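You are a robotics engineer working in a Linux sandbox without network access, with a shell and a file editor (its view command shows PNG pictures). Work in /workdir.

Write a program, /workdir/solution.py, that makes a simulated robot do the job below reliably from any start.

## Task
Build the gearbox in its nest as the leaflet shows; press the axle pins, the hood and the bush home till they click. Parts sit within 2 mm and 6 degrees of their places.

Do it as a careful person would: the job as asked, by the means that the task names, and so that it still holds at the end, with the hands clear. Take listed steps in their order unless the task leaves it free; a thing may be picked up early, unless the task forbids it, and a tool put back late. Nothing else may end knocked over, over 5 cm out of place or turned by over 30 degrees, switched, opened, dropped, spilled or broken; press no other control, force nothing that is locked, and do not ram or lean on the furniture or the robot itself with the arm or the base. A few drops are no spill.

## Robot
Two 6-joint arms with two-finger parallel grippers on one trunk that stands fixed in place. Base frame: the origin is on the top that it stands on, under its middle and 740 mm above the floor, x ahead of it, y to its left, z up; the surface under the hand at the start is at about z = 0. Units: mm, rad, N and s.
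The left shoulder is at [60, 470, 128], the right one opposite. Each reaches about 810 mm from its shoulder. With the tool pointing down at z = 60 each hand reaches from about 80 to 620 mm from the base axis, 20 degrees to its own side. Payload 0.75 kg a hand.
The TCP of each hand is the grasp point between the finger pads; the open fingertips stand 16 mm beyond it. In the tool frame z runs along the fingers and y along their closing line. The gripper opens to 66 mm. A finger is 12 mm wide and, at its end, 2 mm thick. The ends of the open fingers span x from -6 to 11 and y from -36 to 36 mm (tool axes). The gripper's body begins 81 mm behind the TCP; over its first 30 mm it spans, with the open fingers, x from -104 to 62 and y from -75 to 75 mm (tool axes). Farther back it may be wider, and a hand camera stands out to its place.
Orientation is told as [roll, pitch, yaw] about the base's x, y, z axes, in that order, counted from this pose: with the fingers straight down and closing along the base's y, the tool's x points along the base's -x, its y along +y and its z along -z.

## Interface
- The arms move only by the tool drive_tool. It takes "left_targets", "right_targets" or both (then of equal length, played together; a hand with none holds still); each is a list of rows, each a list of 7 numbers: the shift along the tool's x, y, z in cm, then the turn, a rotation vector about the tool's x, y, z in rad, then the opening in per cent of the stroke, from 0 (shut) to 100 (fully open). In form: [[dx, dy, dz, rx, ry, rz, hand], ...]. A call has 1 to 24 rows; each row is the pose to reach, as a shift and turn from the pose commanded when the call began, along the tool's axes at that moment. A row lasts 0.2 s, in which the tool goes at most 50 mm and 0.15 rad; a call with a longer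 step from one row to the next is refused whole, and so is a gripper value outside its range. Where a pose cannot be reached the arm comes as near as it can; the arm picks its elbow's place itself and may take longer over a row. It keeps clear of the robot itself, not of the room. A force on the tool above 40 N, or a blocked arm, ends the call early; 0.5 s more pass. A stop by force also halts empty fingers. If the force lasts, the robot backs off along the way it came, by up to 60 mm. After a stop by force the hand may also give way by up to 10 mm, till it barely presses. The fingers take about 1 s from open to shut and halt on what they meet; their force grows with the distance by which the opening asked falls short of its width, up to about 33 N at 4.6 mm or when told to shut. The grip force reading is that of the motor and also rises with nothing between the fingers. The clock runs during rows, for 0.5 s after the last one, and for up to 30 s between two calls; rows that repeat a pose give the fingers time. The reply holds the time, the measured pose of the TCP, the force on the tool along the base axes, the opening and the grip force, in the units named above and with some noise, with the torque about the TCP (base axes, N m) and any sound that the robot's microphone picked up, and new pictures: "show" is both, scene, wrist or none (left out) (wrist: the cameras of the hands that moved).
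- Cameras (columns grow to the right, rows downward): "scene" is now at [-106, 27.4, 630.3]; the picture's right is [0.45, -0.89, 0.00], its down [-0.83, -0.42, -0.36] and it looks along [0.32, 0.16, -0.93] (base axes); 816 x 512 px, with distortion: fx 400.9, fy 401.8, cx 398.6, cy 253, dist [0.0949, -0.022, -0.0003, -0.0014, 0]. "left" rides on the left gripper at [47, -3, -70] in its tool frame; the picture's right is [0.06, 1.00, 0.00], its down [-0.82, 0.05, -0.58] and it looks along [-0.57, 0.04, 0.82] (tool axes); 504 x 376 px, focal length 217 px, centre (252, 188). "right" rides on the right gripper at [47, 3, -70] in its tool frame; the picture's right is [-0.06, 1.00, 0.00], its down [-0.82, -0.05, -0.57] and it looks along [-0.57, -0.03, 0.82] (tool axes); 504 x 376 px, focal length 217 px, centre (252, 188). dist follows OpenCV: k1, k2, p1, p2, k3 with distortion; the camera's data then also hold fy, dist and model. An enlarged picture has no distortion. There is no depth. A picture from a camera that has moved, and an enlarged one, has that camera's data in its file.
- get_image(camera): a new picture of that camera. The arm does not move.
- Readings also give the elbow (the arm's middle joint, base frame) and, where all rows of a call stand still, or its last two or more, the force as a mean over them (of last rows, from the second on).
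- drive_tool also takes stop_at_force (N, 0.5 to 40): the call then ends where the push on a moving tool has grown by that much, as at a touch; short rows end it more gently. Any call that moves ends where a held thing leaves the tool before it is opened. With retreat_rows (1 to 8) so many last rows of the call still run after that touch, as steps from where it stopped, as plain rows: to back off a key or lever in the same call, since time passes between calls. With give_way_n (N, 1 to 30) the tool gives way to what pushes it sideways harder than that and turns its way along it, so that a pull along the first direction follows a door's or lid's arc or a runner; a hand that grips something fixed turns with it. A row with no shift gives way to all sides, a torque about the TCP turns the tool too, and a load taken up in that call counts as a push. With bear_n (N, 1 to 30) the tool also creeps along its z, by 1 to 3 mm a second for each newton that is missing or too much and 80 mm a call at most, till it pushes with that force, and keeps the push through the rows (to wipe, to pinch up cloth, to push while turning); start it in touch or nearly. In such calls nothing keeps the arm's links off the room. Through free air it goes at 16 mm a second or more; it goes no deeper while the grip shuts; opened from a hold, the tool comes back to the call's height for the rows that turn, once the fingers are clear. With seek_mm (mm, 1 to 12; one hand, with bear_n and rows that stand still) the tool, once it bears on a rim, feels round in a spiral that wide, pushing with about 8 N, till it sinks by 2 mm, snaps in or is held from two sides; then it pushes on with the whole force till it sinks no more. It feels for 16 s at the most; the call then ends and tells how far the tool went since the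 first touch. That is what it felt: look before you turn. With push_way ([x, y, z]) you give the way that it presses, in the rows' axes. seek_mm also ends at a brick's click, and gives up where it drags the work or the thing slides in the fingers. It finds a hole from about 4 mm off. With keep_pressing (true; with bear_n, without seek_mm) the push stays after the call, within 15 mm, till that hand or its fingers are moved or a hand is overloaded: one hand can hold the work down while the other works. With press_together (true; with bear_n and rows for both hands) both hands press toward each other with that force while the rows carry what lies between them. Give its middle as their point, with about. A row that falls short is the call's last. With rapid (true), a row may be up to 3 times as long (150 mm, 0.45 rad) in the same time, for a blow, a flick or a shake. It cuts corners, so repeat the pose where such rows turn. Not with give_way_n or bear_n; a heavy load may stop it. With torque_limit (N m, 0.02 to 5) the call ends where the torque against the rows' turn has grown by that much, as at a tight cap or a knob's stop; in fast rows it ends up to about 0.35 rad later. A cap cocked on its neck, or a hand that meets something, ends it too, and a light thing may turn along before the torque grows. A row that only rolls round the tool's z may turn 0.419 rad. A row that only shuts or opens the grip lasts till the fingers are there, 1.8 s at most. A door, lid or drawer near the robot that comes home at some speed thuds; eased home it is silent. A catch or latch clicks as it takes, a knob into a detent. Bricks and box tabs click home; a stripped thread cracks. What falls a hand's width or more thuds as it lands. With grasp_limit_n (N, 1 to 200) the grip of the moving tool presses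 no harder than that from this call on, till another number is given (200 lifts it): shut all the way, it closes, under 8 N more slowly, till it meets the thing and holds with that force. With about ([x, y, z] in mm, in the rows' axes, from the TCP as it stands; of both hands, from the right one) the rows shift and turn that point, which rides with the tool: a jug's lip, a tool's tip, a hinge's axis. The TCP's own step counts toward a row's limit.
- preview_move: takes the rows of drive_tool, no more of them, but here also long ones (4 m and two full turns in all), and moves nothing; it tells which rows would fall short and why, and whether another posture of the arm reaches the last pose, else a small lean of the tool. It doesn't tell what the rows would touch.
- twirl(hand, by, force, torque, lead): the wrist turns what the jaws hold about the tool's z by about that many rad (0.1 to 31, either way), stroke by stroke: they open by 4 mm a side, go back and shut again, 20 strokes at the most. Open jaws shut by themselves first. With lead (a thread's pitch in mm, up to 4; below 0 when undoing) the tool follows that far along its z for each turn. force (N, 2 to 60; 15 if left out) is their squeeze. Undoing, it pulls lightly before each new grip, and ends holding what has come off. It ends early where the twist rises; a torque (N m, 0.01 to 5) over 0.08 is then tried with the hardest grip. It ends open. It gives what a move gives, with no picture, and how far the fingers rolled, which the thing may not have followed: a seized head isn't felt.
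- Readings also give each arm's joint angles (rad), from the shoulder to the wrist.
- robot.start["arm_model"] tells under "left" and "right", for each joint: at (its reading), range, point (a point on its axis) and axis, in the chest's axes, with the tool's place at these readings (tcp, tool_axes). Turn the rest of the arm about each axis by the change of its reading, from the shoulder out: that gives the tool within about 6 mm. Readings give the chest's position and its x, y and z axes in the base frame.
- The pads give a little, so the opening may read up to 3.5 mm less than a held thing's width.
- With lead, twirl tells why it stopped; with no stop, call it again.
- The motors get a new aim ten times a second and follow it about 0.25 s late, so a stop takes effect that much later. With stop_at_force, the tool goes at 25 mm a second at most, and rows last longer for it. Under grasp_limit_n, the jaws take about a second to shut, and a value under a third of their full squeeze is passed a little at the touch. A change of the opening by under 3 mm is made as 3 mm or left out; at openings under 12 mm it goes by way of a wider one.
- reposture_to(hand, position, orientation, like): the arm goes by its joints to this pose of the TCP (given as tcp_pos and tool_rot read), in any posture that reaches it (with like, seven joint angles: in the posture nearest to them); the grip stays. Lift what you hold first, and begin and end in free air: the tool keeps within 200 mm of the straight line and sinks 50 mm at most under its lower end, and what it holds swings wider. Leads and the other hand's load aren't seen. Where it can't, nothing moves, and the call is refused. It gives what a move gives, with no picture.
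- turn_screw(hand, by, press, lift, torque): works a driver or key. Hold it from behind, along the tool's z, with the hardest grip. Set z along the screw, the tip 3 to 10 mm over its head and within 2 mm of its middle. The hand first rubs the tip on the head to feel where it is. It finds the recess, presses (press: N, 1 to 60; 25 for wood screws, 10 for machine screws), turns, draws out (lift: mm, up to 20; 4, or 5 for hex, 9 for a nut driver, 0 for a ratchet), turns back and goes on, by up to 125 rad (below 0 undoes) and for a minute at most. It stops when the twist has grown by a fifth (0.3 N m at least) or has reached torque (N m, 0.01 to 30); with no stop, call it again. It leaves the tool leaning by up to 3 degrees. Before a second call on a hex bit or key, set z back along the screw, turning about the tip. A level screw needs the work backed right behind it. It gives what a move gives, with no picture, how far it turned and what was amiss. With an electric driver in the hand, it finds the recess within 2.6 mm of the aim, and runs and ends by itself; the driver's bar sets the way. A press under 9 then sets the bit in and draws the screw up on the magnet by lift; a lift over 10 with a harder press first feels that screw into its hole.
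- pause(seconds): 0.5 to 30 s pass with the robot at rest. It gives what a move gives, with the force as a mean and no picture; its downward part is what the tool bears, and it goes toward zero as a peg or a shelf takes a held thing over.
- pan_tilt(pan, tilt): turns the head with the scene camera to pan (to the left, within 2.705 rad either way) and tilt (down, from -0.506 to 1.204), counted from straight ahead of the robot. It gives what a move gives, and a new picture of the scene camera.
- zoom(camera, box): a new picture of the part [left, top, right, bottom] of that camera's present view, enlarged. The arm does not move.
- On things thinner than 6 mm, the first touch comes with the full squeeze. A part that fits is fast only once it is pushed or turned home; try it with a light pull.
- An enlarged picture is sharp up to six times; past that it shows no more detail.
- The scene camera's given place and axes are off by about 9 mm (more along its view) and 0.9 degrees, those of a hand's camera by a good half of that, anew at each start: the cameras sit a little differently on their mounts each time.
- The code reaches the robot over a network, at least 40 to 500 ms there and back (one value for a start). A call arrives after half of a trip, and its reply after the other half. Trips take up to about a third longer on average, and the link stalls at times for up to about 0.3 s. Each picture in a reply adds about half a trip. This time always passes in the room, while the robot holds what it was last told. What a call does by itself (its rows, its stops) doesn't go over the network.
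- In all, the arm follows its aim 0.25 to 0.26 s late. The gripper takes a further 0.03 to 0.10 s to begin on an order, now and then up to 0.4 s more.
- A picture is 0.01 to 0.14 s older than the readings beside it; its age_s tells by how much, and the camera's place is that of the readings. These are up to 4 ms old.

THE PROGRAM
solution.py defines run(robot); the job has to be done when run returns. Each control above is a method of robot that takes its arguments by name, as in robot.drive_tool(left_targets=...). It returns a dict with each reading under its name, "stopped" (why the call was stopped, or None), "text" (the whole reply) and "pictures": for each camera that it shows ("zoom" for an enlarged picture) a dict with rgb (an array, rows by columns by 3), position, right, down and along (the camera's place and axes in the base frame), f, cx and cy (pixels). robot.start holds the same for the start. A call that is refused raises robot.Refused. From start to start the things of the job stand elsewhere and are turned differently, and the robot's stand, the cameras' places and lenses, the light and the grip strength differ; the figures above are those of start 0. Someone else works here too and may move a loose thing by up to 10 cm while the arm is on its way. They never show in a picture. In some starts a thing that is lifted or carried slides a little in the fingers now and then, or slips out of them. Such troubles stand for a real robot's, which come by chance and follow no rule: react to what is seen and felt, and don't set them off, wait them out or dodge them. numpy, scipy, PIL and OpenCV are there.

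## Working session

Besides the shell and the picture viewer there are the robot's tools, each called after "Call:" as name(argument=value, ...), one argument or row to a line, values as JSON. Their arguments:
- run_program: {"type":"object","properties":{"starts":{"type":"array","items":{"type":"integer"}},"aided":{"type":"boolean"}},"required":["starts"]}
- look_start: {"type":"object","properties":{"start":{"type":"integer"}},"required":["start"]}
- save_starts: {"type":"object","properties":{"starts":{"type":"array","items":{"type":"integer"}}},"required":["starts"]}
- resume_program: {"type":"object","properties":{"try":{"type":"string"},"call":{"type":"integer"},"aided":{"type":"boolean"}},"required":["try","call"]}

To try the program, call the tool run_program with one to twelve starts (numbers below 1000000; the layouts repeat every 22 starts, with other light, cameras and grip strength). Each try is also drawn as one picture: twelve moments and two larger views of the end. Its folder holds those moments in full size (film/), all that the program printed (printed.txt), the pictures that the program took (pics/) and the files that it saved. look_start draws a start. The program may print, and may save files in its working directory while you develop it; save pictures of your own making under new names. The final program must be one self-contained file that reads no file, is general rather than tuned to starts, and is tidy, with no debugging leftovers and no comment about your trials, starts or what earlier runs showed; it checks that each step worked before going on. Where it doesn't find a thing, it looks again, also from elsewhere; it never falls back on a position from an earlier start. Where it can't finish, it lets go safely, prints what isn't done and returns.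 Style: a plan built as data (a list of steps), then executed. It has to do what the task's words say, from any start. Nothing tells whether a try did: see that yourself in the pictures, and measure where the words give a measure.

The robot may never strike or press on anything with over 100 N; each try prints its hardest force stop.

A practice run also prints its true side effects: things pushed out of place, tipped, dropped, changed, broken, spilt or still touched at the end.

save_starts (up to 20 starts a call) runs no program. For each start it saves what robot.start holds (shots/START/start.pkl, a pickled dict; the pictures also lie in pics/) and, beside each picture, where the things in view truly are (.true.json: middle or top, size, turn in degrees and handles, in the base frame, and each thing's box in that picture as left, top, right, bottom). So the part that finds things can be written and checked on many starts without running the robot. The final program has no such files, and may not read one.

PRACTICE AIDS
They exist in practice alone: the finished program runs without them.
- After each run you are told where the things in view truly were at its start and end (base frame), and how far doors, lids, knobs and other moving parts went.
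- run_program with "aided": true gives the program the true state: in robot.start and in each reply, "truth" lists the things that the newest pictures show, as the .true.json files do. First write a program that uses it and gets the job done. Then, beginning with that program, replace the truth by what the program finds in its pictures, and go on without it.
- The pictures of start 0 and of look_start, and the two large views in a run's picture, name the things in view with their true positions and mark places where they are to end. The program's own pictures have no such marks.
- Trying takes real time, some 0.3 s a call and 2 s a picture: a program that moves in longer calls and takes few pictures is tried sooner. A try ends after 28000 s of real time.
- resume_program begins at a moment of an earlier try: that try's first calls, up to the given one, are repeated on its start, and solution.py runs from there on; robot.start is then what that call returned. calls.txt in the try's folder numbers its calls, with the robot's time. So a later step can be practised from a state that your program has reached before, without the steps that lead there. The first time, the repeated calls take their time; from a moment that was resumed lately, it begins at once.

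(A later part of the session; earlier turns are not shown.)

```bash
cd /workdir && cat src/i_job.py | head -420
```

```text
# ---------------------------------------------------------------- knowing where things are

PANS = [(0.55, -0.55), (1.15, -1.15), (0.0, 1.75, -1.75)]
SURVEY = [(0, 0, 95, 0, 0), (10, 30, 62, 0, 0), (40, 20, 65, 0.9, 0), (0, 0, 75, -1.1, 0), (0, -20, 62, 0.2, -0.4)]
SLOTS = (-35, 0, 35)
SURE, LIKELY = 0.33, 0.22


class Bench:
    """The hands and what is known of the things around them."""

    def __init__(self, robot):
        self.robot, self.ear = robot, Ear()
        self.hands = [Hand(robot, "left", self.ear), Hand(robot, "right", self.ear)]
        self.head, self.room, self.parts = Head(robot), Room(), make_parts()
        self.planner = Planner(robot, self.hands, self.room)
        self.nest = self.housing = self.rack = self.bare = None
        self.slots = list(SLOTS)
        self.views = []

    def travel(self, hand, goal):
        """Up, over and down to a pose, with the other hand out of the way."""
        if goal is not hand.home:
            self.park([other for other in self.hands if other is not hand])
        load = hand.burden()
        start, above = cruising(hand.grip, load), cruising(goal, load)
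        way = steps(hand.grip, start, 14) + self.room.route(hand, start, above, hand.opening, load) + steps(above, goal, 14)
        self.views = []
        if not hand.follow(hand.angles_along(way)):
            raise Setback("the %s hand was stopped on its way" % hand.side)

    def park(self, hands=None):
        for hand in self.hands if hands is None else hands:
            if norm(gap(hand.grip, hand.home)[:3]) > 40:
                self.travel(hand, hand.home)

    def search(self, shape, symmetry, rest, name):
        """A thing's pose as the head sees it; the head turns further till it is sure."""
        self.park()
        places, fits = table_places(search_step(shape), rest), []
        for pans in PANS:
            self.views += [self.head.overview(pan) for pan in pans if pan not in [view.pan for view in self.views]]
            fits += [identify(shape, symmetry, view, places) for view in self.views if view.pan in pans]
            note("  search", name, np.array([f.score for f in fits]), best_of(fits).pose[:3, 3], np.degrees(yaw_of(best_of(fits).pose)), np.degrees(tilt_of(best_of(fits).pose)))  #dev
            if best_of(fits).score > SURE:
                break
        if best_of(fits).score < LIKELY:
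            raise Setback("the %s is nowhere to be seen" % name)
        return best_of(fits).pose

    def survey(self):
        """Finds the nest, and by it learns how the joints and the head's camera err."""
        guess = self.nest = levelled(self.search(NEST, 1, 0.0, "nest"))
        guess[2, 3], views = 0.0, self.views[:2]
        seen = [best_of(spot(NEST, [guess], view, 20, spread(20, 20, 10, 0.02, 0.02, 0.1))) for view in views]
        for view, fit in zip(views, seen):
            self.head.align(view, fit.pose, guess)
        self.room.leaflet = find_leaflet(views).pose
        for hand in self.hands:
            hand.sightings = []
            for x, y, z, yaw, pitch in SURVEY:
                grip = downward(guess[:3, 3] + [x, y * hand.sign, z], -hand.sign * (math.pi / 2 + yaw)) @ pose(rot=turn((0, pitch, 0)))
                while self.room.clearance([grip], hand.opening)[0] < 25 and grip[0, 3] < 300:
                    grip[0, 3] += 5
                self.travel(hand, grip)
                self.sight_nest(hand, guess)
            if len(hand.sightings) < 3:
                raise Setback("the %s hand's camera does not find the nest" % hand.side)
        for view, fit in zip(views, seen):
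            self.head.align(view, fit.pose, self.nest)
        note("  nest", self.nest[:3, 3], np.degrees(yaw_of(self.nest)), [np.round(h.offsets * 1e3) for h in self.hands])  #dev
        note("  res", np.abs([gap(h.chain.forward(q + h.offsets)[0] @ s, self.nest) * DEG for h in self.hands for q, s in h.sightings]).max(0))  #dev
        self.room.leaflet = find_leaflet(views).pose
        self.head.covers.append((LEAFLET, self.room.leaflet))
        self.housing, self.bare = raised(self.nest, NEST_FLOOR), bare_places(views)
        self.park()
        self.views = views

    def sight_nest(self, hand, guess):
        views, first = [hand.look()], not hand.sightings
        heights, yaws, reach, tilt = ((-12, 0, 12), np.arange(-2, 3) * 0.04, 35, 0.08) if first else ((0,), (0,), 15, 0.04)
        starts = [self.nest @ flat_pose(0, 0, z, yaw) for z in heights for yaw in yaws]
        prior = spread(20, 20, 8, tilt, tilt, 0.1)
        fit = best_of(spot(NEST, starts, views[0], reach, prior))
        if fit.score > 0.3:
            views.append(hand.look(carry(fit.pose, NEST.middle), 110))
            fit = refine(NEST, fit.pose, views, prior, 1.5)
            hand.sightings.append((views[-1].q, inv(views[-1].grip) @ fit.pose))
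            note("  nest", fit.score, fit.count, gap(fit.pose, self.nest) * DEG, "pic", views[-1].n); mark("nest", views, [("nest", fit.pose)])  #dev
            self.nest = calibrate(self.hands, guess)

    def find(self, part):
        if not part.pin:
            part.pose = self.search(part.shape, part.symmetry, part.rest, part.name)
        elif not self.slots:
            raise Setback("no pin is left in the rack")
        else:
            self.rack = self.search(RACK, 2, 5.0, "rack of pins") if self.rack is None else self.rack
            part.pose = self.rack @ pose((self.slots[0], 0, 0))

    def find_parts(self):
        for part in self.parts.values():
            if part.pose is None and not part.pin:
                self.find(part)

    def clutter(self, part):
        """Points on the known things other than the part."""
        things = [(NEST, self.nest)] + [(other.shape, other.pose) for other in self.parts.values() if other.name != part.name]
        things += [(self.racked(), self.rack)] * (not part.pin)
        return cKDTree(np.vstack([carry(where, shape.cloud()) for shape, where in things if where is not None]))

    def racked(self):
        shape = Shape().add(RACK, np.eye(4))
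        for x in self.slots:
            shape.add(PIN, pose((x, 0, 0)))
        return shape.done()

    def assembly(self, nest, but=None):
        """What is built so far, in the housing's frame."""
        shape = Shape().add(NEST, pose(-NEST_FLOOR * UP)) if nest else Shape()
        for part in self.parts.values():
            if part.seated and part is not but:
                shape.add(part.shape, part.seat)
        return shape.done()

    def sight_assembly(self, views, others=()):
        """The housing's pose as a hand's camera now has it."""
        fit = refine(self.assembly(True), self.housing, views, spread(1, 1, 0.4, 0.004, 0.004, 0.01), 2.5, others)
        if self.parts["housing"].seated and not any(shape.radius > 50 for shape, _ in others):
            others = [*others, (NEST, raised(fit.pose, -NEST_FLOOR))]
            fit = refine(self.assembly(False), fit.pose, views, spread(0.4, 0.4, 0.15, 0.002, 0.002, 0.006), 1, others)
        note("  asm", fit.score, fit.count, gap(fit.pose, self.housing) * DEG)  #dev
        return fit.pose if fit.score > 0.25 else self.housing

    def sight_part(self, hand, part):
        """Finds a loose part, and any close beside it, from above."""
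        view = hand.look()
        if part.pin:
            return self.sight_pin(hand, part, view)
        fits = spot_loose(part.shape, part.symmetry, part.pose, view, 20)[:3]
        views = [view, hand.look(carry(fits[0].pose, part.shape.middle), part.span)] if fits else []
        prior = spread(5, 5, 4, 0.08, 0.08, 0.2)
        fit = best_of(refine_round(part.shape, part.symmetry, fit.pose, views, prior, 2) for fit in fits)
        if fits and tilt_of(fit.pose) < 0.05:
            fit = refine(part.shape, fit.pose, views, spread(5, 5, 4, 0.012, 0.012, 0.2), 1.5, anchor=levelled(fit.pose))
        note("  sight", part.name, np.array([f.score for f in fits]), fit.score, judged(part.shape, fit, view).score, fit.pose[:3, 3], np.degrees(tilt_of(fit.pose)), gap(fit.pose, part.pose) * DEG, "pic", view.n); mark("sight", views, [(part.name, fit.pose)])  #dev
        if judged(part.shape, fit, view).score < LIKELY:
            part.pose = None
            raise Setback("the %s is not where it was" % part.name)
        part.pose = fit.pose
        for other in self.parts.values():
            if other is not part and not other.seated and not other.pin and other.pose is not None:
                if norm(gap(other.pose, part.pose)[:2]) < other.shape.radius + part.shape.radius + 20:
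                    fit = best_of(spot_loose(other.shape, other.symmetry, other.pose, view, 12))
                    other.pose = fit.pose if fit.score > 0.45 and fit.count > 50 else other.pose

    def sight_pin(self, hand, part, view):
        starts = [self.rack @ flat_pose(0, 0, z, yaw) for z in (-5, 0, 5) for yaw in np.arange(-2, 3) * 0.05]
        prior = spread(20, 20, 5, 0.006, 0.006, 0.2)
        fit = best_of(judged(RACK, fit, view) for fit in spot(RACK, [levelled(start) for start in starts], view, 20, prior))
        if fit.score < SURE:
            self.rack = part.pose = None
            raise Setback("the rack of pins is not where it was")
        views = [view, hand.look(carry(fit.pose, (self.slots[0], 0, 10)), 70)]
        self.rack = best_of(refine(self.racked(), raised(levelled(fit.pose), z), views, prior, 1.5) for z in (-2, 0, 2)).pose
        pin = refine(PIN, self.rack @ pose((self.slots[0], 0, 0)), views[1:], spread(0.2, 0.2, 0.3, 0.03, 0.03, 1e-4), 1.5, [(RACK, self.rack)])
        note("  sight rack", fit.score, "pin", pin.score, self.rack[:3, 3], gap(pin.pose, part.pose) * DEG, "pic", view.n); mark("rack", views, [("rack", self.rack), ("pin 1", pin.pose)])  #dev
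        part.pose = self.rack @ pose((self.slots[0], 0, 0))
        if pin.score < 0.3:
            self.slots.append(self.slots.pop(0))
            part.pose = None
            raise Setback("no pin stands in that hole of the rack")

    def sight_again(self, hand, part):
        """Corrects a loose part's pose from close by."""
        shape, where = (self.racked(), self.rack) if part.pin else (part.shape, part.pose)
        views = hand.looks(carry(part.pose, part.shape.middle), 50 if part.pin else part.span)
        fit = refine(shape, where, views, spread(3, 3, 1.2, 0.015, 0.015, 0.05), 3)
        note("  again", fit.score, gap(fit.pose, where) * DEG, "pic", views[-1].n); mark("again", views, [("rack" if part.pin else part.name, fit.pose)])  #dev
        if fit.score < 0.3:
            raise Setback("the %s has moved" % part.name)
        part.pose = fit.pose @ inv(where) @ part.pose
        self.rack = fit.pose if part.pin else self.rack

    def sight_load(self, hand, first=False):
        """Finds how the part sits in the fingers, where it may have slid or swung; returns the pictures."""
        part = hand.load
        views = hand.looks(carry(hand.grip @ hand.held, part.shape.middle * [1, 1, 0]), max(45, part.span - 7))
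        grip = views[-1].grip
        if part.pin:
            prior = in_axes(grip, *np.array([0.6, 0.25, 0.25, 0.01, 0.02, 1e-4]) * (1 if first else 0.3))
            pitches, shifts, margin = np.arange(-6, 7) * 0.035, np.arange(-1.5, 6.1, 0.25)[:, None] * -UP, 0.12
        else:
            prior = in_axes(grip, 1.5, 0.4, 0.8, 0.015, 0.06, 0.1 if part.gear else 0.015 if part.symmetry else 1e-4)
            pitches, shifts, margin = np.linspace(-1, 1, 5) * min(0.2, 5 / part.shape.radius), lattice(grip[:3, [0, 2]].T, (7, 7), (0.4, 0.4)), 0.06
        fit = refine_round(part.shape, part.symmetry * first, grip @ hand.held, views, prior)
        swung = [grip @ pose(-4 * UP, turn((0, pitch, 0))) @ pose(4 * UP) @ hand.held for pitch in pitches]
        slack, least = max(2, 0.5 * views[-1].f / norm(grip[:3, 3] - views[-1].frame[:3, 3])), fit.score + margin
        for start in sweep(part.shape, [t @ flat_pose(0, 0, 0, yaw) for t in swung for yaw in phases(part.symmetry, 3)], shifts, views[-1], slack):
            other = refine(part.shape, start, views, prior, 1.5)
            note("     other", other.score - least + margin, gap(inv(grip) @ other.pose, hand.held) * DEG) if part.pin else 0  #dev
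            fit = other if other.score > max(least, fit.score) else fit
        note("  held", fit.score, fit.count, gap(inv(grip) @ fit.pose, hand.held) * DEG, "pic", views[-1].n); mark("held", views, [(part.name, fit.pose)])  #dev
        hand.held = inv(grip) @ fit.pose
        return views

    def sight_seat(self, hand, part):
        """How high over its seat a part stands, or None where it is not on its way into it."""
        seat = self.housing @ part.seat
        offset = (hand.grip @ hand.mount)[:3, 3] - seat[:3, 3]
        back = max(0.0, 0.5 * offset[2] - norm(offset[:2]))
        grip = nudged(hand.grip, np.r_[back * unit(hand.grip[:2, 0]), 0, 0, 0, 0])
        if part.pin and self.room.clearance([grip], hand.opening)[0] > 8:
            hand.line(grip)
        views = hand.looks(carry(seat, part.shape.middle), part.span)
        housing = self.sight_assembly(views, [(part.shape, seat)])
        slack = 0.6 if part.long else 0.25
        prior = spread(slack, slack, 2, 0.015, 0.015, 0.1 if part.symmetry > 2 else 0.02)
        others, seat = [(self.assembly(True, part), housing)], housing @ part.seat
        fit = best_of(refine_round(part.shape, part.symmetry, raised(seat, z), views, prior, 1.5, others) for z in np.arange(0, min(part.entry + 2, 8), 1.5))
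        miss = gap(fit.pose, seat)
        note("  seat", fit.score, fit.count, miss * DEG, "pic", views[-1].n); mark("seat", views, [(part.name, fit.pose), ("assembly", housing)])  #dev
        if fit.score < (0.5 if part.pin else 0.35) or norm(miss[:2]) > 2:
            return None
        if part.name == "housing":
            self.housing = self.housing @ flat_pose(*np.clip(carry(inv(housing), fit.pose[:3, 3])[:2], -0.5, 0.5), 0, np.clip(miss[5], -0.007, 0.007))
        part.seat = part.seat @ flat_pose(0, 0, 0, miss[5] * (part.symmetry > 2))
        return miss[2] + norm(miss[3:5]) * part.shape.radius * 0.5


def bare_places(views):
    """Places on the top ahead of the robot, each with its distance from anything that is not the bare top."""
    places = lattice(np.eye(3)[:2], (200, 380), (4, 4)) + [220, 0, 0]
    bare = np.min([view.lookup(cv2.blur(agreement(view, TABLE, 0.8, 0.15), (5, 5)), places) for view in views], 0) > 0.35
    ahead = places[bare & (places[:, 0] > 150) & (places[:, 0] < 340) & (np.abs(places[:, 1]) < 280)][::3]
    return ahead, cKDTree(places[~bare]).query(ahead)[0]


# ---------------------------------------------------------------- handling the parts

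FORCES, PIN_GRIP = (6, 11, 16, 21), 17
PECKS = [(0, 0), (0, 0), (-0.8, 0), (0.8, 0), (0, 0), (0, 0.8), (0, -0.8), (-1.5, 0), (1.5, 0), (0, 0)]


class Job(Bench):
    def take(self, part, seat):
        """Picks a part up so that it can be put at a pose; returns the grasp."""
        self.park()
        grasp = self.plan(part, seat)
        hand = grasp.hand
        hand.jaws = part.opening
        self.travel(hand, cruising(part.pose @ grasp.pick))
        self.sight_part(hand, part)
        grasp = self.plan(part, seat, [hand])
        over = min(part.shape.high[2] - part.hold, 10) + 4
        self.travel(hand, part.pose @ raised(grasp.pick, over))
        self.sight_again(hand, part)
        hand.settle(part.pose @ raised(grasp.pick, over - 1), (1.5, 2.5, 0.03, 0.03))
        hand.line(part.pose @ raised(grasp.pick, 1), pace=5)
        hand.settle(part.pose @ grasp.pick, (1.0, 0.9, 0.03, 0.03), tries=4)
        miss = gap(inv(part.pose) @ hand.grip, grasp.pick)
        hand.set_jaws(0)
        note("  shut", hand.opening, miss * DEG)  #dev
        if not part.fills(hand.opening):
            hand.set_jaws(part.opening)
            raise Setback("the fingers missed the %s" % part.name)
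        closing = grasp.hold[:3, 1]
        hand.held = inv(nudged(grasp.hold, np.r_[miss[:3] - closing * (closing @ miss[:3]), closing * (closing @ miss[3:])]))
        hand.load = part
        if part.pin:
            self.slots.pop(0)
        hand.line(nudged(hand.grip, np.r_[12 * part.pose[:3, 2], 0, 0, 0]), pace=4)
        if part.pin:
            hand.rise(10)
            self.sight_load(hand, True)
        return grasp

    def plan(self, part, seat, hands=None):
        grasp = self.planner.choose(part, self.clutter(part), seat, hands)
        if grasp is None:
            raise Setback("no hand can take the %s as it lies" % part.name)
        note("  plan", grasp.hand.side, grasp.cost, "pitch", np.degrees(np.arcsin(np.clip(norm(grasp.hold[:2, 2]), 0, 1))), "shift", grasp.hold[:2, 3], "twist", np.degrees([twist(grasp.hand, part.pose @ grasp.pick), twist(grasp.hand, grasp.seat)]))  #dev
        return grasp

    def release(self, hand):
        part, where = hand.load, hand.grip @ hand.held
        hand.relax()
        hand.load, part.pose = None, where
        hand.set_jaws(min(STROKE, part.width + (8 if part.click or part.long else 4)))
        hand.rise(min(part.shape.high[2] - part.hold, 12) + 4, pace=5)
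        hand.rise(22)

    def free_place(self, part):
        """A pose on the bare top from which the part is easily brought to its seat."""
        places, room = self.bare
        room = np.minimum(room, self.clutter(part).query(places)[0])
        cost = np.linalg.norm(places[:, :2] - (220, 0.15 * part.pose[1, 3]), axis=1) + 20 * np.maximum(part.shape.radius + 30 - room, 0)
        return [flat_pose(*places[np.argmin(cost)], yaw_of(self.housing) + side * math.pi / 2) for side in (1, -1)]

    def set_aside(self, part):
        """Puts a part down on the bare top."""
        self.park()
        clutter = self.clutter(part)
        options = [(self.planner.choose(part, clutter, place), place) for place in self.free_place(part)]
        place = min(options, key=lambda option: np.inf if option[0] is None else option[0].cost)[1]
        grasp = self.take(part, place)
        self.put_down(grasp.hand, grasp.seat @ inv(grasp.hold))

    def put_down(self, hand, place):
        self.travel(hand, raised(place, 14) @ inv(hand.held))
        self.sight_load(hand, True)
        hand.settle(raised(place, 5) @ inv(hand.held), (4, 2.5, 0.03, 0.1))
        hand.sink((hand.grip @ hand.held)[2, 3] + 3)
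        self.release(hand)

    def clear_nest(self):
        """Takes away what lies in the nest, or where the hands will work beside it."""
        self.find_parts()
        for part in self.parts.values():
            if part.pose is not None and not part.seated:
                points = np.abs(carry(inv(self.housing) @ part.pose, part.shape.cloud()))
                if ((points[:, 0] < 78) & (points[:, 1] < 44)).any():
                    note("ASIDE", part.name)  #dev
                    self.set_aside(part)

    def fit(self, name):
        """Brings a part to its seat and sees that it is home, and that all before it still are."""
        part, hand = self.parts[name], None
        if not part.placed:
            hand = self.bring(part)
        self.confirm(part, hand)
        self.secure(part)

    def bring(self, part):
        """Takes a part from where it lies to its seat; returns the hand that did."""
        if all(hand.load is not part for hand in self.hands):
            self.park()
            if part.pose is None:
                self.find(part)
            clutter, seat = self.clutter(part), self.housing @ part.seat
            direct, free = (self.planner.choose(part, clutter, goal) for goal in (seat, None))
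            if free is not None and not part.pin and (direct is None or direct.cost > free.cost + 15):
                note("ASIDE", part.name, direct and direct.cost, free.cost)  #dev
                self.set_aside(part)
            part.grasp = self.take(part, seat)
        hand, clicks = part.grasp.hand, self.ear.clicks
        self.insert(hand, part, facing(part.grasp.seat))
        part.clicked = part.click and self.ear.clicks > clicks
        if part.click:
            self.push(hand, part, self.housing @ part.seat @ inv(hand.held))
        self.release(hand)
        part.placed = True
        return hand

    def confirm(self, part, hand=None):
        """Looks at a part in its seat, and presses it down where it has not clicked or stands proud."""
        for attempt in range(3):
            if part.seated or part.clicked:
                break
            hand = hand or self.hover(part, 0.0, 30).hand
            height = self.sight_seat(hand, part)
            if height is None:
                part.placed, part.pose, part.fell = False, None, (self.housing @ part.seat)[:3, 3]
                raise Setback("the %s is not in its seat" % part.name)
            if height < (2.0 if not part.click else 0.7 if attempt == 2 else -np.inf):
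                break
            if attempt == 2:
                part.placed, part.pose = part.pin, raised(self.housing @ part.seat, height)
                raise Setback("the %s does not go home" % part.name)
            hand = self.press_on(part, max(height, 0.0))
        part.pose, part.seated = self.housing @ part.seat, True

    def secure(self, last):
        """Presses parts home again for as long as fewer catches are heard to hold than have clicked."""
        clicked = [part for part in self.parts.values() if part.clicked]
        suspects = [part for part in clicked if not (part.pin and self.parts["hood"].seated)]
        suspects.sort(key=lambda part: (part.name != last.on, part is not last))
        for part in suspects:
            room = min([7.0] + [24 - 2.5 + FLOOR - gear.seat[2, 3] - gear.shape.high[2] for gear in self.parts.values() if gear.on == part.name and gear.seated])
            for pinched in (room, 0) if part.pin and room > 2.5 else (0,):
                if self.ear.clicks - self.ear.pops < len(clicked):
                    note("SECURE", part.name, pinched)  #dev
                    self.press_on(part, 0.0, pinched)
        self.ear.clicks, self.ear.pops = len(clicked), 0

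    def insert(self, hand, part, yaw):
        """Lowers the held part into its seat as far as it goes without force; a gear only till it can slide down."""
        housing, clicks, top = self.housing, self.ear.clicks, max(part.entry, *part.gates, 0)
        within = np.array([1.2, 1.8, 0.022, 0.03 if part.round else 0.012])

        def goal(height, yaw=None):
            if part.symmetry != 1:
                angle = wrap((facing(hand.grip) if yaw is None else yaw) - facing(housing @ part.seat @ inv(hand.held)))
                part.seat = part.seat @ flat_pose(0, 0, 0, angle if part.round else math.pi * round(angle / math.pi))
            return raised(housing @ part.seat, height) @ inv(hand.held)

        def left():
            return gap(hand.grip @ hand.held, housing @ part.seat)[2]

        def level(height):
            return hand.grip[2, 3] - left() + height

        def caught():
            return left() < part.catch or self.ear.clicks > clicks

        def look(views):
            return self.sight_assembly(views, [(part.shape, hand.grip @ hand.held)])

        above = goal(top + 15, yaw)
        above[:2, 3] += unit(above[:2, 3]) * max(0, 9 - self.room.clearance([above], hand.opening, hand.burden())[0])
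        self.travel(hand, above)
        for number, peck in enumerate(PECKS):
            if number == 0 or part.pin:
                housing = look(self.sight_load(hand, not part.pin))
                hand.settle(goal(top), within * [2, 1.5, 1.3, 1.5], hand.held[:3, 3], 11)
            for gate in part.gates * (number == 0):
                hand.settle(goal(gate + 3.5), within, hand.held[:3, 3])
                hand.line(goal(part.entry + 5.5), pace=4)
```

```bash
cd /workdir && sed -n 420,560p src/i_job.py; cat src/e_hand.py src/f_parts.py
```

```text
                hand.line(goal(part.entry + 5.5), pace=4)
            hand.settle(goal(part.entry), within, hand.held[:3, 3], 5.5)
            hand.creep(max(left() - part.entry - 3.5, 0.5))
            housing = look(hand.looks((hand.grip @ hand.held)[:3, 3], 45) if part.pin else self.sight_load(hand))
            aside = turn((0, 0, facing(hand.grip)))[:, :2] @ peck
            hand.close_in(nudged(goal(part.entry - 0.5), np.r_[aside, 0, 0, 0]), hand.held[:3, 3])
            note("  hover", gap(hand.grip @ hand.held, housing @ part.seat) * DEG, "entry", part.entry, peck)  #dev
            hand.creep_to(level(part.entry - (4.5 if part.gear else 3.2)), 5.5)
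            note("  sunk", gap(hand.grip @ hand.held, housing @ part.seat) * DEG, hand.force)  #dev
            if part.pin: v = hand.looks((hand.grip @ hand.held)[:3, 3], 30); h = look(v); mark("touch", v, [(part.name, hand.grip @ hand.held), ("assembly", h)]); note("  touch", gap(hand.grip @ hand.held, h @ part.seat)[:3], "pic", v[-1].n)  #dev
            if part.gear and caught():
                return
            if left() < max(part.entry - (1.2 if part.pin else 2.2 if part.round else 1), part.catch):
                hand.creep_to(level(part.catch - 1 if part.gear else -3), 3, plumb=True)
                note("  down", gap(hand.grip @ hand.held, housing @ part.seat) * DEG, hand.force)  #dev
                for radius in (0.8, 1.5)[:1 if part.round else 2]:
                    if not (caught() and (part.click or part.gear or left() < 1.2)) and left() < part.entry - 2.5 * part.pin:
                        hand.wiggle(radius)
                        hand.creep_to(level(-3), 1, plumb=True)
                        note("  wiggled", gap(hand.grip @ hand.held, housing @ part.seat) * DEG, hand.force)  #dev
            if caught():
                return
            hand.relax()
            hand.sink(left() - part.entry - (10 if part.pin else 5.5))
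        raise Setback("the %s does not enter its seat" % part.name)

    def push(self, hand, part, home, again=False):
        """Presses harder and harder till the part clicks; home is where the grip will then be."""
        clicks, start = self.ear.clicks, hand.grip
        for force in FORCES if part.click else FORCES[:1]:
            if (part.clicked and not again) or self.ear.clicks > clicks:
                break
            if gap(hand.grip, home)[2] < -3 or norm(gap(hand.grip, start)[:2]) > 3.5:
                break
            if part.pin and part.fills(hand.opening) and hand.force[2] > PIN_GRIP:
                break
            hand.press(force)
            note("  press", force, gap(hand.grip, home) * DEG, hand.force)  #dev
        part.clicked |= part.click and self.ear.clicks > clicks

    def hover(self, part, height, above, pinched=0.0):
        """Brings fingertips over the top of a part that stands so high over its seat; returns their grasp."""
        top = part.top(pinched)
        top.pose = raised(self.housing @ part.seat, height)
        self.park()
        grasp = self.planner.choose(top, self.clutter(part))
        if grasp is None:
            raise Setback("no hand can press on the %s" % part.name)
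        grasp.hand.jaws = top.opening
        self.travel(grasp.hand, raised(top.pose @ grasp.pick, above + pinched))
        return grasp

    def press_on(self, part, height, pinched=0.0):
        """Pushes a part home with the fingertips on its top, or pinching it so deep; returns the hand that did."""
        grasp = self.hover(part, height, 12, pinched)
        hand, where, caught = grasp.hand, raised(self.housing @ part.seat, height), self.ear.clicks - self.ear.pops
        views = hand.looks(carry(where, part.shape.middle), part.span)
        home = self.sight_assembly(views, [(part.shape, where)]) @ part.seat @ grasp.pick
        hand.settle(raised(home, height), (1.2, 1.8, 0.04, 0.1), above=6 + pinched)
        hand.creep(3)
        hand.steer(raised(home, height), 0.4)
        hand.creep_to(home[2, 3] + (height + 0.5 if pinched else -3), 4)
        if pinched:
            hand.steer(raised(home, height), 0.3)
            hand.set_jaws(0)
        if self.ear.clicks - self.ear.pops <= caught:
            self.push(hand, part, home, again=True)
        part.clicked |= part.click and self.ear.clicks - self.ear.pops > caught
        hand.relax()
        if pinched:
            hand.set_jaws(part.width + 8)
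        hand.rise(30)
        return hand

    def recover(self, giving_up=False):
        """Leaves the hands above the work and empty, but for a pin, which would not stand."""
        for hand in self.hands:
            if hand.load is not None and (giving_up or not hand.load.pin):
                part = hand.load
                part.pose = hand.grip @ hand.held
                self.put_down(hand, min(self.free_place(part), key=lambda place: abs(twist(hand, place @ inv(hand.held)))))
            if hand.grip[2, 3] < CRUISE - 8:
                hand.rise(CRUISE - hand.grip[2, 3])

    def withdraw(self):
        self.recover(True)
        self.park()


# ---------------------------------------------------------------- the plan

PLAN = [
    ("find the nest", Job.survey),
    ("find the parts", Job.find_parts),
    ("clear the nest", Job.clear_nest),
    ("set the housing into the nest", Job.fit, "housing"),
    ("press the first axle pin home", Job.fit, "pin 1"),
    ("press the second axle pin home", Job.fit, "pin 2"),
    ("press the third axle pin home", Job.fit, "pin 3"),
    ("lay the motor into its pocket", Job.fit, "motor"),
    ("set the driver board on its studs", Job.fit, "driver board"),
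    ("put the white gear on its pin", Job.fit, "white gear"),
    ("put the yellow gear on its pin", Job.fit, "yellow gear"),
    ("put the red gear on its pin", Job.fit, "red gear"),
    ("put the output gear on its shaft", Job.fit, "output gear"),
    ("press the hood home", Job.fit, "hood"),
    ("press the bush home", Job.fit, "bush"),
    ("take the hands away", Job.withdraw),
]
ATTEMPTS = 5


def carry_out(job, action, arguments):
    """Tries a step till it has worked; returns whether it has."""
    for _ in range(ATTEMPTS):
        try:
            job.recover()
            action(job, *arguments)
            return True
        except (Setback, job.robot.Refused) as setback:
            note("SETBACK", setback)  #dev
            print("Setback:", setback)
    return False


def run(robot):
    job = Job(robot)
    for number, (title, action, *arguments) in enumerate(PLAN):
        note("==", title, "call", robot.n, "clock", max(hand.reply["clock"] for hand in job.hands))  #dev
        if not carry_out(job, action, arguments):
            carry_out(job, Job.withdraw, ())
            print("Not done:", "; ".join(step[0] for step in PLAN[number:-1]))
            return
    print("The gearbox is built.")


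# ---------------------------------------------------------------- hands with their cameras

OFFSET_SPREAD = np.array([0.03, 0.02, 0.02, 0.06, 0.04, 0.04])


def downward(place, yaw):
    """The grip's pose with the fingers straight down and its camera looking along yaw."""
    return pose(place, turn((0, 0, yaw)) @ TOOL_DOWN)


def in_axes(t, *sigmas):
    """Information of errors that are independent along and about the axes of a pose."""
    rot = np.kron(np.eye(2), t[:3, :3])
    return rot @ spread(*sigmas) @ rot.T


class Hand(Arm):
    def __init__(self, robot, side, ear):
        super().__init__(robot, side, ear)
        self.sign = 1 if side == "left" else -1
        self.base = np.array([60.0, 470.0 * self.sign])
        self.home = downward((300, 300 * self.sign, 200), -0.6 * self.sign)
        self.load = self.held = None
        self.sightings = []
        view = View(robot.start["pictures"][side])
        self.nominal = self.mount = inv(self.read) @ view.read
        view.frame = self.mount
        fingers, home = finger_shape(self.opening), np.eye(4)
        guesses = sweep(fingers, [home], lattice(np.eye(3), (19.5, 19.5, 19.5), (1.5, 1.5, 1.5)), view, 3)
        fit = best_of(refine(fingers, g, [view], spread(9, 9, 9, 0.01, 0.01, 0.01), anchor=home) for g in guesses)
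        self.mount = inv(fit.pose) @ self.mount
        self.whole, self.gain = view, balance(view)

    def send(self, aims):
        done = super().send(aims)
        if self.load is not None and not self.load.fills(self.opening):
            part, where = self.load, self.grip @ self.held
            self.load, part.pose, part.fell = None, None, where[:3, 3]
            raise Setback("the %s slipped out of the fingers" % part.name)
        return done

    def burden(self):
        """Points that bound what the hand holds, in the grip frame."""
        return np.zeros((0, 3)) if self.load is None else carry(self.held, self.load.outline())

    def look(self, point=None, span=None):
        """A picture from the hand: all of it, or enlarged to show span mm round a point."""
        if point is None:
            reply = self.robot.get_image(camera=self.side)
        else:
            whole = self.whole
            whole.frame = self.grip @ self.mount
            pixel, depth = whole.project(point)
            size = np.array([whole.width, whole.height])
            box = np.round(size * np.clip(span * whole.f / depth / whole.height, 1 / 6, 1))
            corner = np.round(np.clip(pixel - box / 2, 0, size - box))
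            reply = self.robot.zoom(camera=self.side, box=[int(v) for v in np.r_[corner, corner + box]])
        view = View(reply["pictures"][self.side if point is None else "zoom"])
        self.ear.hear(reply)
        self.sense(view.read @ inv(self.nominal))
        self.gain = balance(view) if self.gain is None else self.gain
        view.grip, view.q, view.gain = self.grip, self.q, self.gain
        view.frame = view.grip @ self.mount
        view.covers = [(finger_shape(self.opening + 0.6, 70), view.grip), (MAST, np.eye(4))]
        return view

    def looks(self, point, span):
        return [self.look(), self.look(point, span)]


def calibrate(hands, nest):
    """Fits each arm's joint offsets, and the nest's pose, to all sightings of the nest."""

    def misses(x):
        where = flat_pose(*x[12:])
        out = [x[:12] / np.tile(OFFSET_SPREAD, 2), gap(where, nest)[[0, 1, 2, 5]] / [12, 12, 1.5, 0.05]]
        for hand, offsets in zip(hands, (x[:6], x[6:12])):
            for q, seen in hand.sightings:
                out.append(gap(hand.chain.forward(q + offsets)[0] @ seen, where) / [0.5, 0.5, 0.5, 0.008, 0.008, 0.004])
        return np.concatenate(out)

    start = np.r_[hands[0].offsets, hands[1].offsets, nest[:3, 3], yaw_of(nest)]
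    x = least_squares(misses, start, loss="soft_l1", f_scale=2.0, x_scale="jac").x
    hands[0].offsets, hands[1].offsets = x[:6], x[6:12]
    return flat_pose(*x[12:])


# ---------------------------------------------------------------- the parts and their seats


class Part:
    """A part, how it is held and where it goes; poses of seats are in the housing's frame.

    hold is the height of the fingertips on the part and width the opening that it gives. symmetry is how many
    turns of the part look alike (0 for a plain round one). Heights over the seat: at gates the part passes
    something loosely, at entry it meets its fit, and below catch it is surely in it. on names what it rests on.
    """

    def __init__(self, name, shape, seat, hold, width, symmetry, entry, catch, gates=(), click=False, on=None, rest=3.0, lean=0.63):
        self.name, self.shape, self.seat, self.hold, self.width = name, shape, pose(seat), hold, width
        self.symmetry, self.entry, self.catch, self.gates = symmetry, entry, catch, gates
        self.click, self.on, self.rest, self.lean = click, on, rest, lean
        self.round, self.gear = symmetry not in (1, 2), symmetry > 2
        self.pin = name.startswith("pin")
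        self.long = shape.radius > 50
        self.opening = min(STROKE, width + 13)
        self.span = min(90, 2 * shape.radius + 22)
        self.pose = self.fell = self.grasp = None
        self.placed = self.clicked = self.seated = False

    def fills(self, opening):
        """Whether shut jaws that read this opening have the part between them."""
        return max(self.width - 4.5, 1.2) < opening < self.width + 1.5

    def turns(self):
        """The turns about its axis that leave the part as it is."""
        count = 24 if self.round else self.symmetry
        return [flat_pose(0, 0, 0, 2 * math.pi * k / count) for k in range(count)]

    def holds(self):
        """Poses of the grip on the part, each with how awkward it is."""
        out = []
        for shift in (0, -7, 7, -25, 25, -42, 42) if self.long else (0,):
            height = max(self.hold, 4.8) if abs(shift) > 7 else self.hold
            for pitch in np.arange(-3, 4) * 0.21:
                for yaw in (0,) if self.round else (0, math.pi / self.symmetry):
                    if abs(pitch) <= self.lean + 0.01:
                        grip = downward((shift, 0, height + 4.5 * abs(math.sin(pitch))), yaw) @ pose(rot=turn((0, pitch, 0)))
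                        out.append((grip, 1.5 * abs(pitch / self.lean) + abs(shift) / 15 + 1.5 * (abs(shift) > 7)))
        return out

    def top(self, pinched):
        """The part as fingertips meet it that press on its top, or pinch it just below."""
        top = copy.copy(self)
        top.hold, top.lean = self.shape.high[2] - pinched, 0.42
        top.opening = self.opening - 4 if pinched else 0.0 if self.pin else min(self.width - 6.5, 40)
        return top

    def outline(self):
        """Points that bound the part."""
        return box_points(*zip(self.shape.low, self.shape.high), (7 if self.long else 2, 3, 2))


def make_parts():
    parts = [
        Part("housing", housing_shape(), (0, 0, 0), 2.5, 57.8, 1, 5.9, 2.6),
        Part("motor", motor_shape(), (*POCKET, FLOOR), 7.5, 20.0, 1, 5.6, 2.5),
        Part("driver board", driver_shape(), np.mean(STUDS, 0), 6.0, 12.1, 2, 5.1, 2.5),
        Part("output gear", output_gear_shape(), OUTPUT, 9.0, 14.0, 36, 8.4, 4.5),
        Part("hood", hood_shape(), (0, 0, RIM), 8.0, 58.0, 1, 2.0, 3.2, (14.8,), click=True),
        Part("bush", bush_shape(), (*OUTPUT[:2], RIM + HOOD_HEIGHT - 2.5), 4.5, 25.0, 0, 13.1, 3.5, click=True, on="hood", lean=0.42),
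    ]
    gears = [("white gear", 26, WHITE), ("yellow gear", 28, YELLOW), ("red gear", 30, RED)]
    for k, ((x, y, z), (name, teeth, colour)) in enumerate(zip(AXLES, gears)):
        pin, depth, free = "pin %d" % (k + 1), z - FLOOR, FLOOR + 24 - z
        parts.append(Part(pin, PIN, (x, y, FLOOR), 15.5, 4.0, 0, depth, min(depth - 1.5, 7.3), click=True, lean=0.42))
        parts.append(Part(name, gear_shape(teeth, colour), (x, y, z), 4.8, 13.0, teeth, free, free - 3.5, on=pin, rest=13.0, lean=0.42))
    return {part.name: part for part in parts}
```

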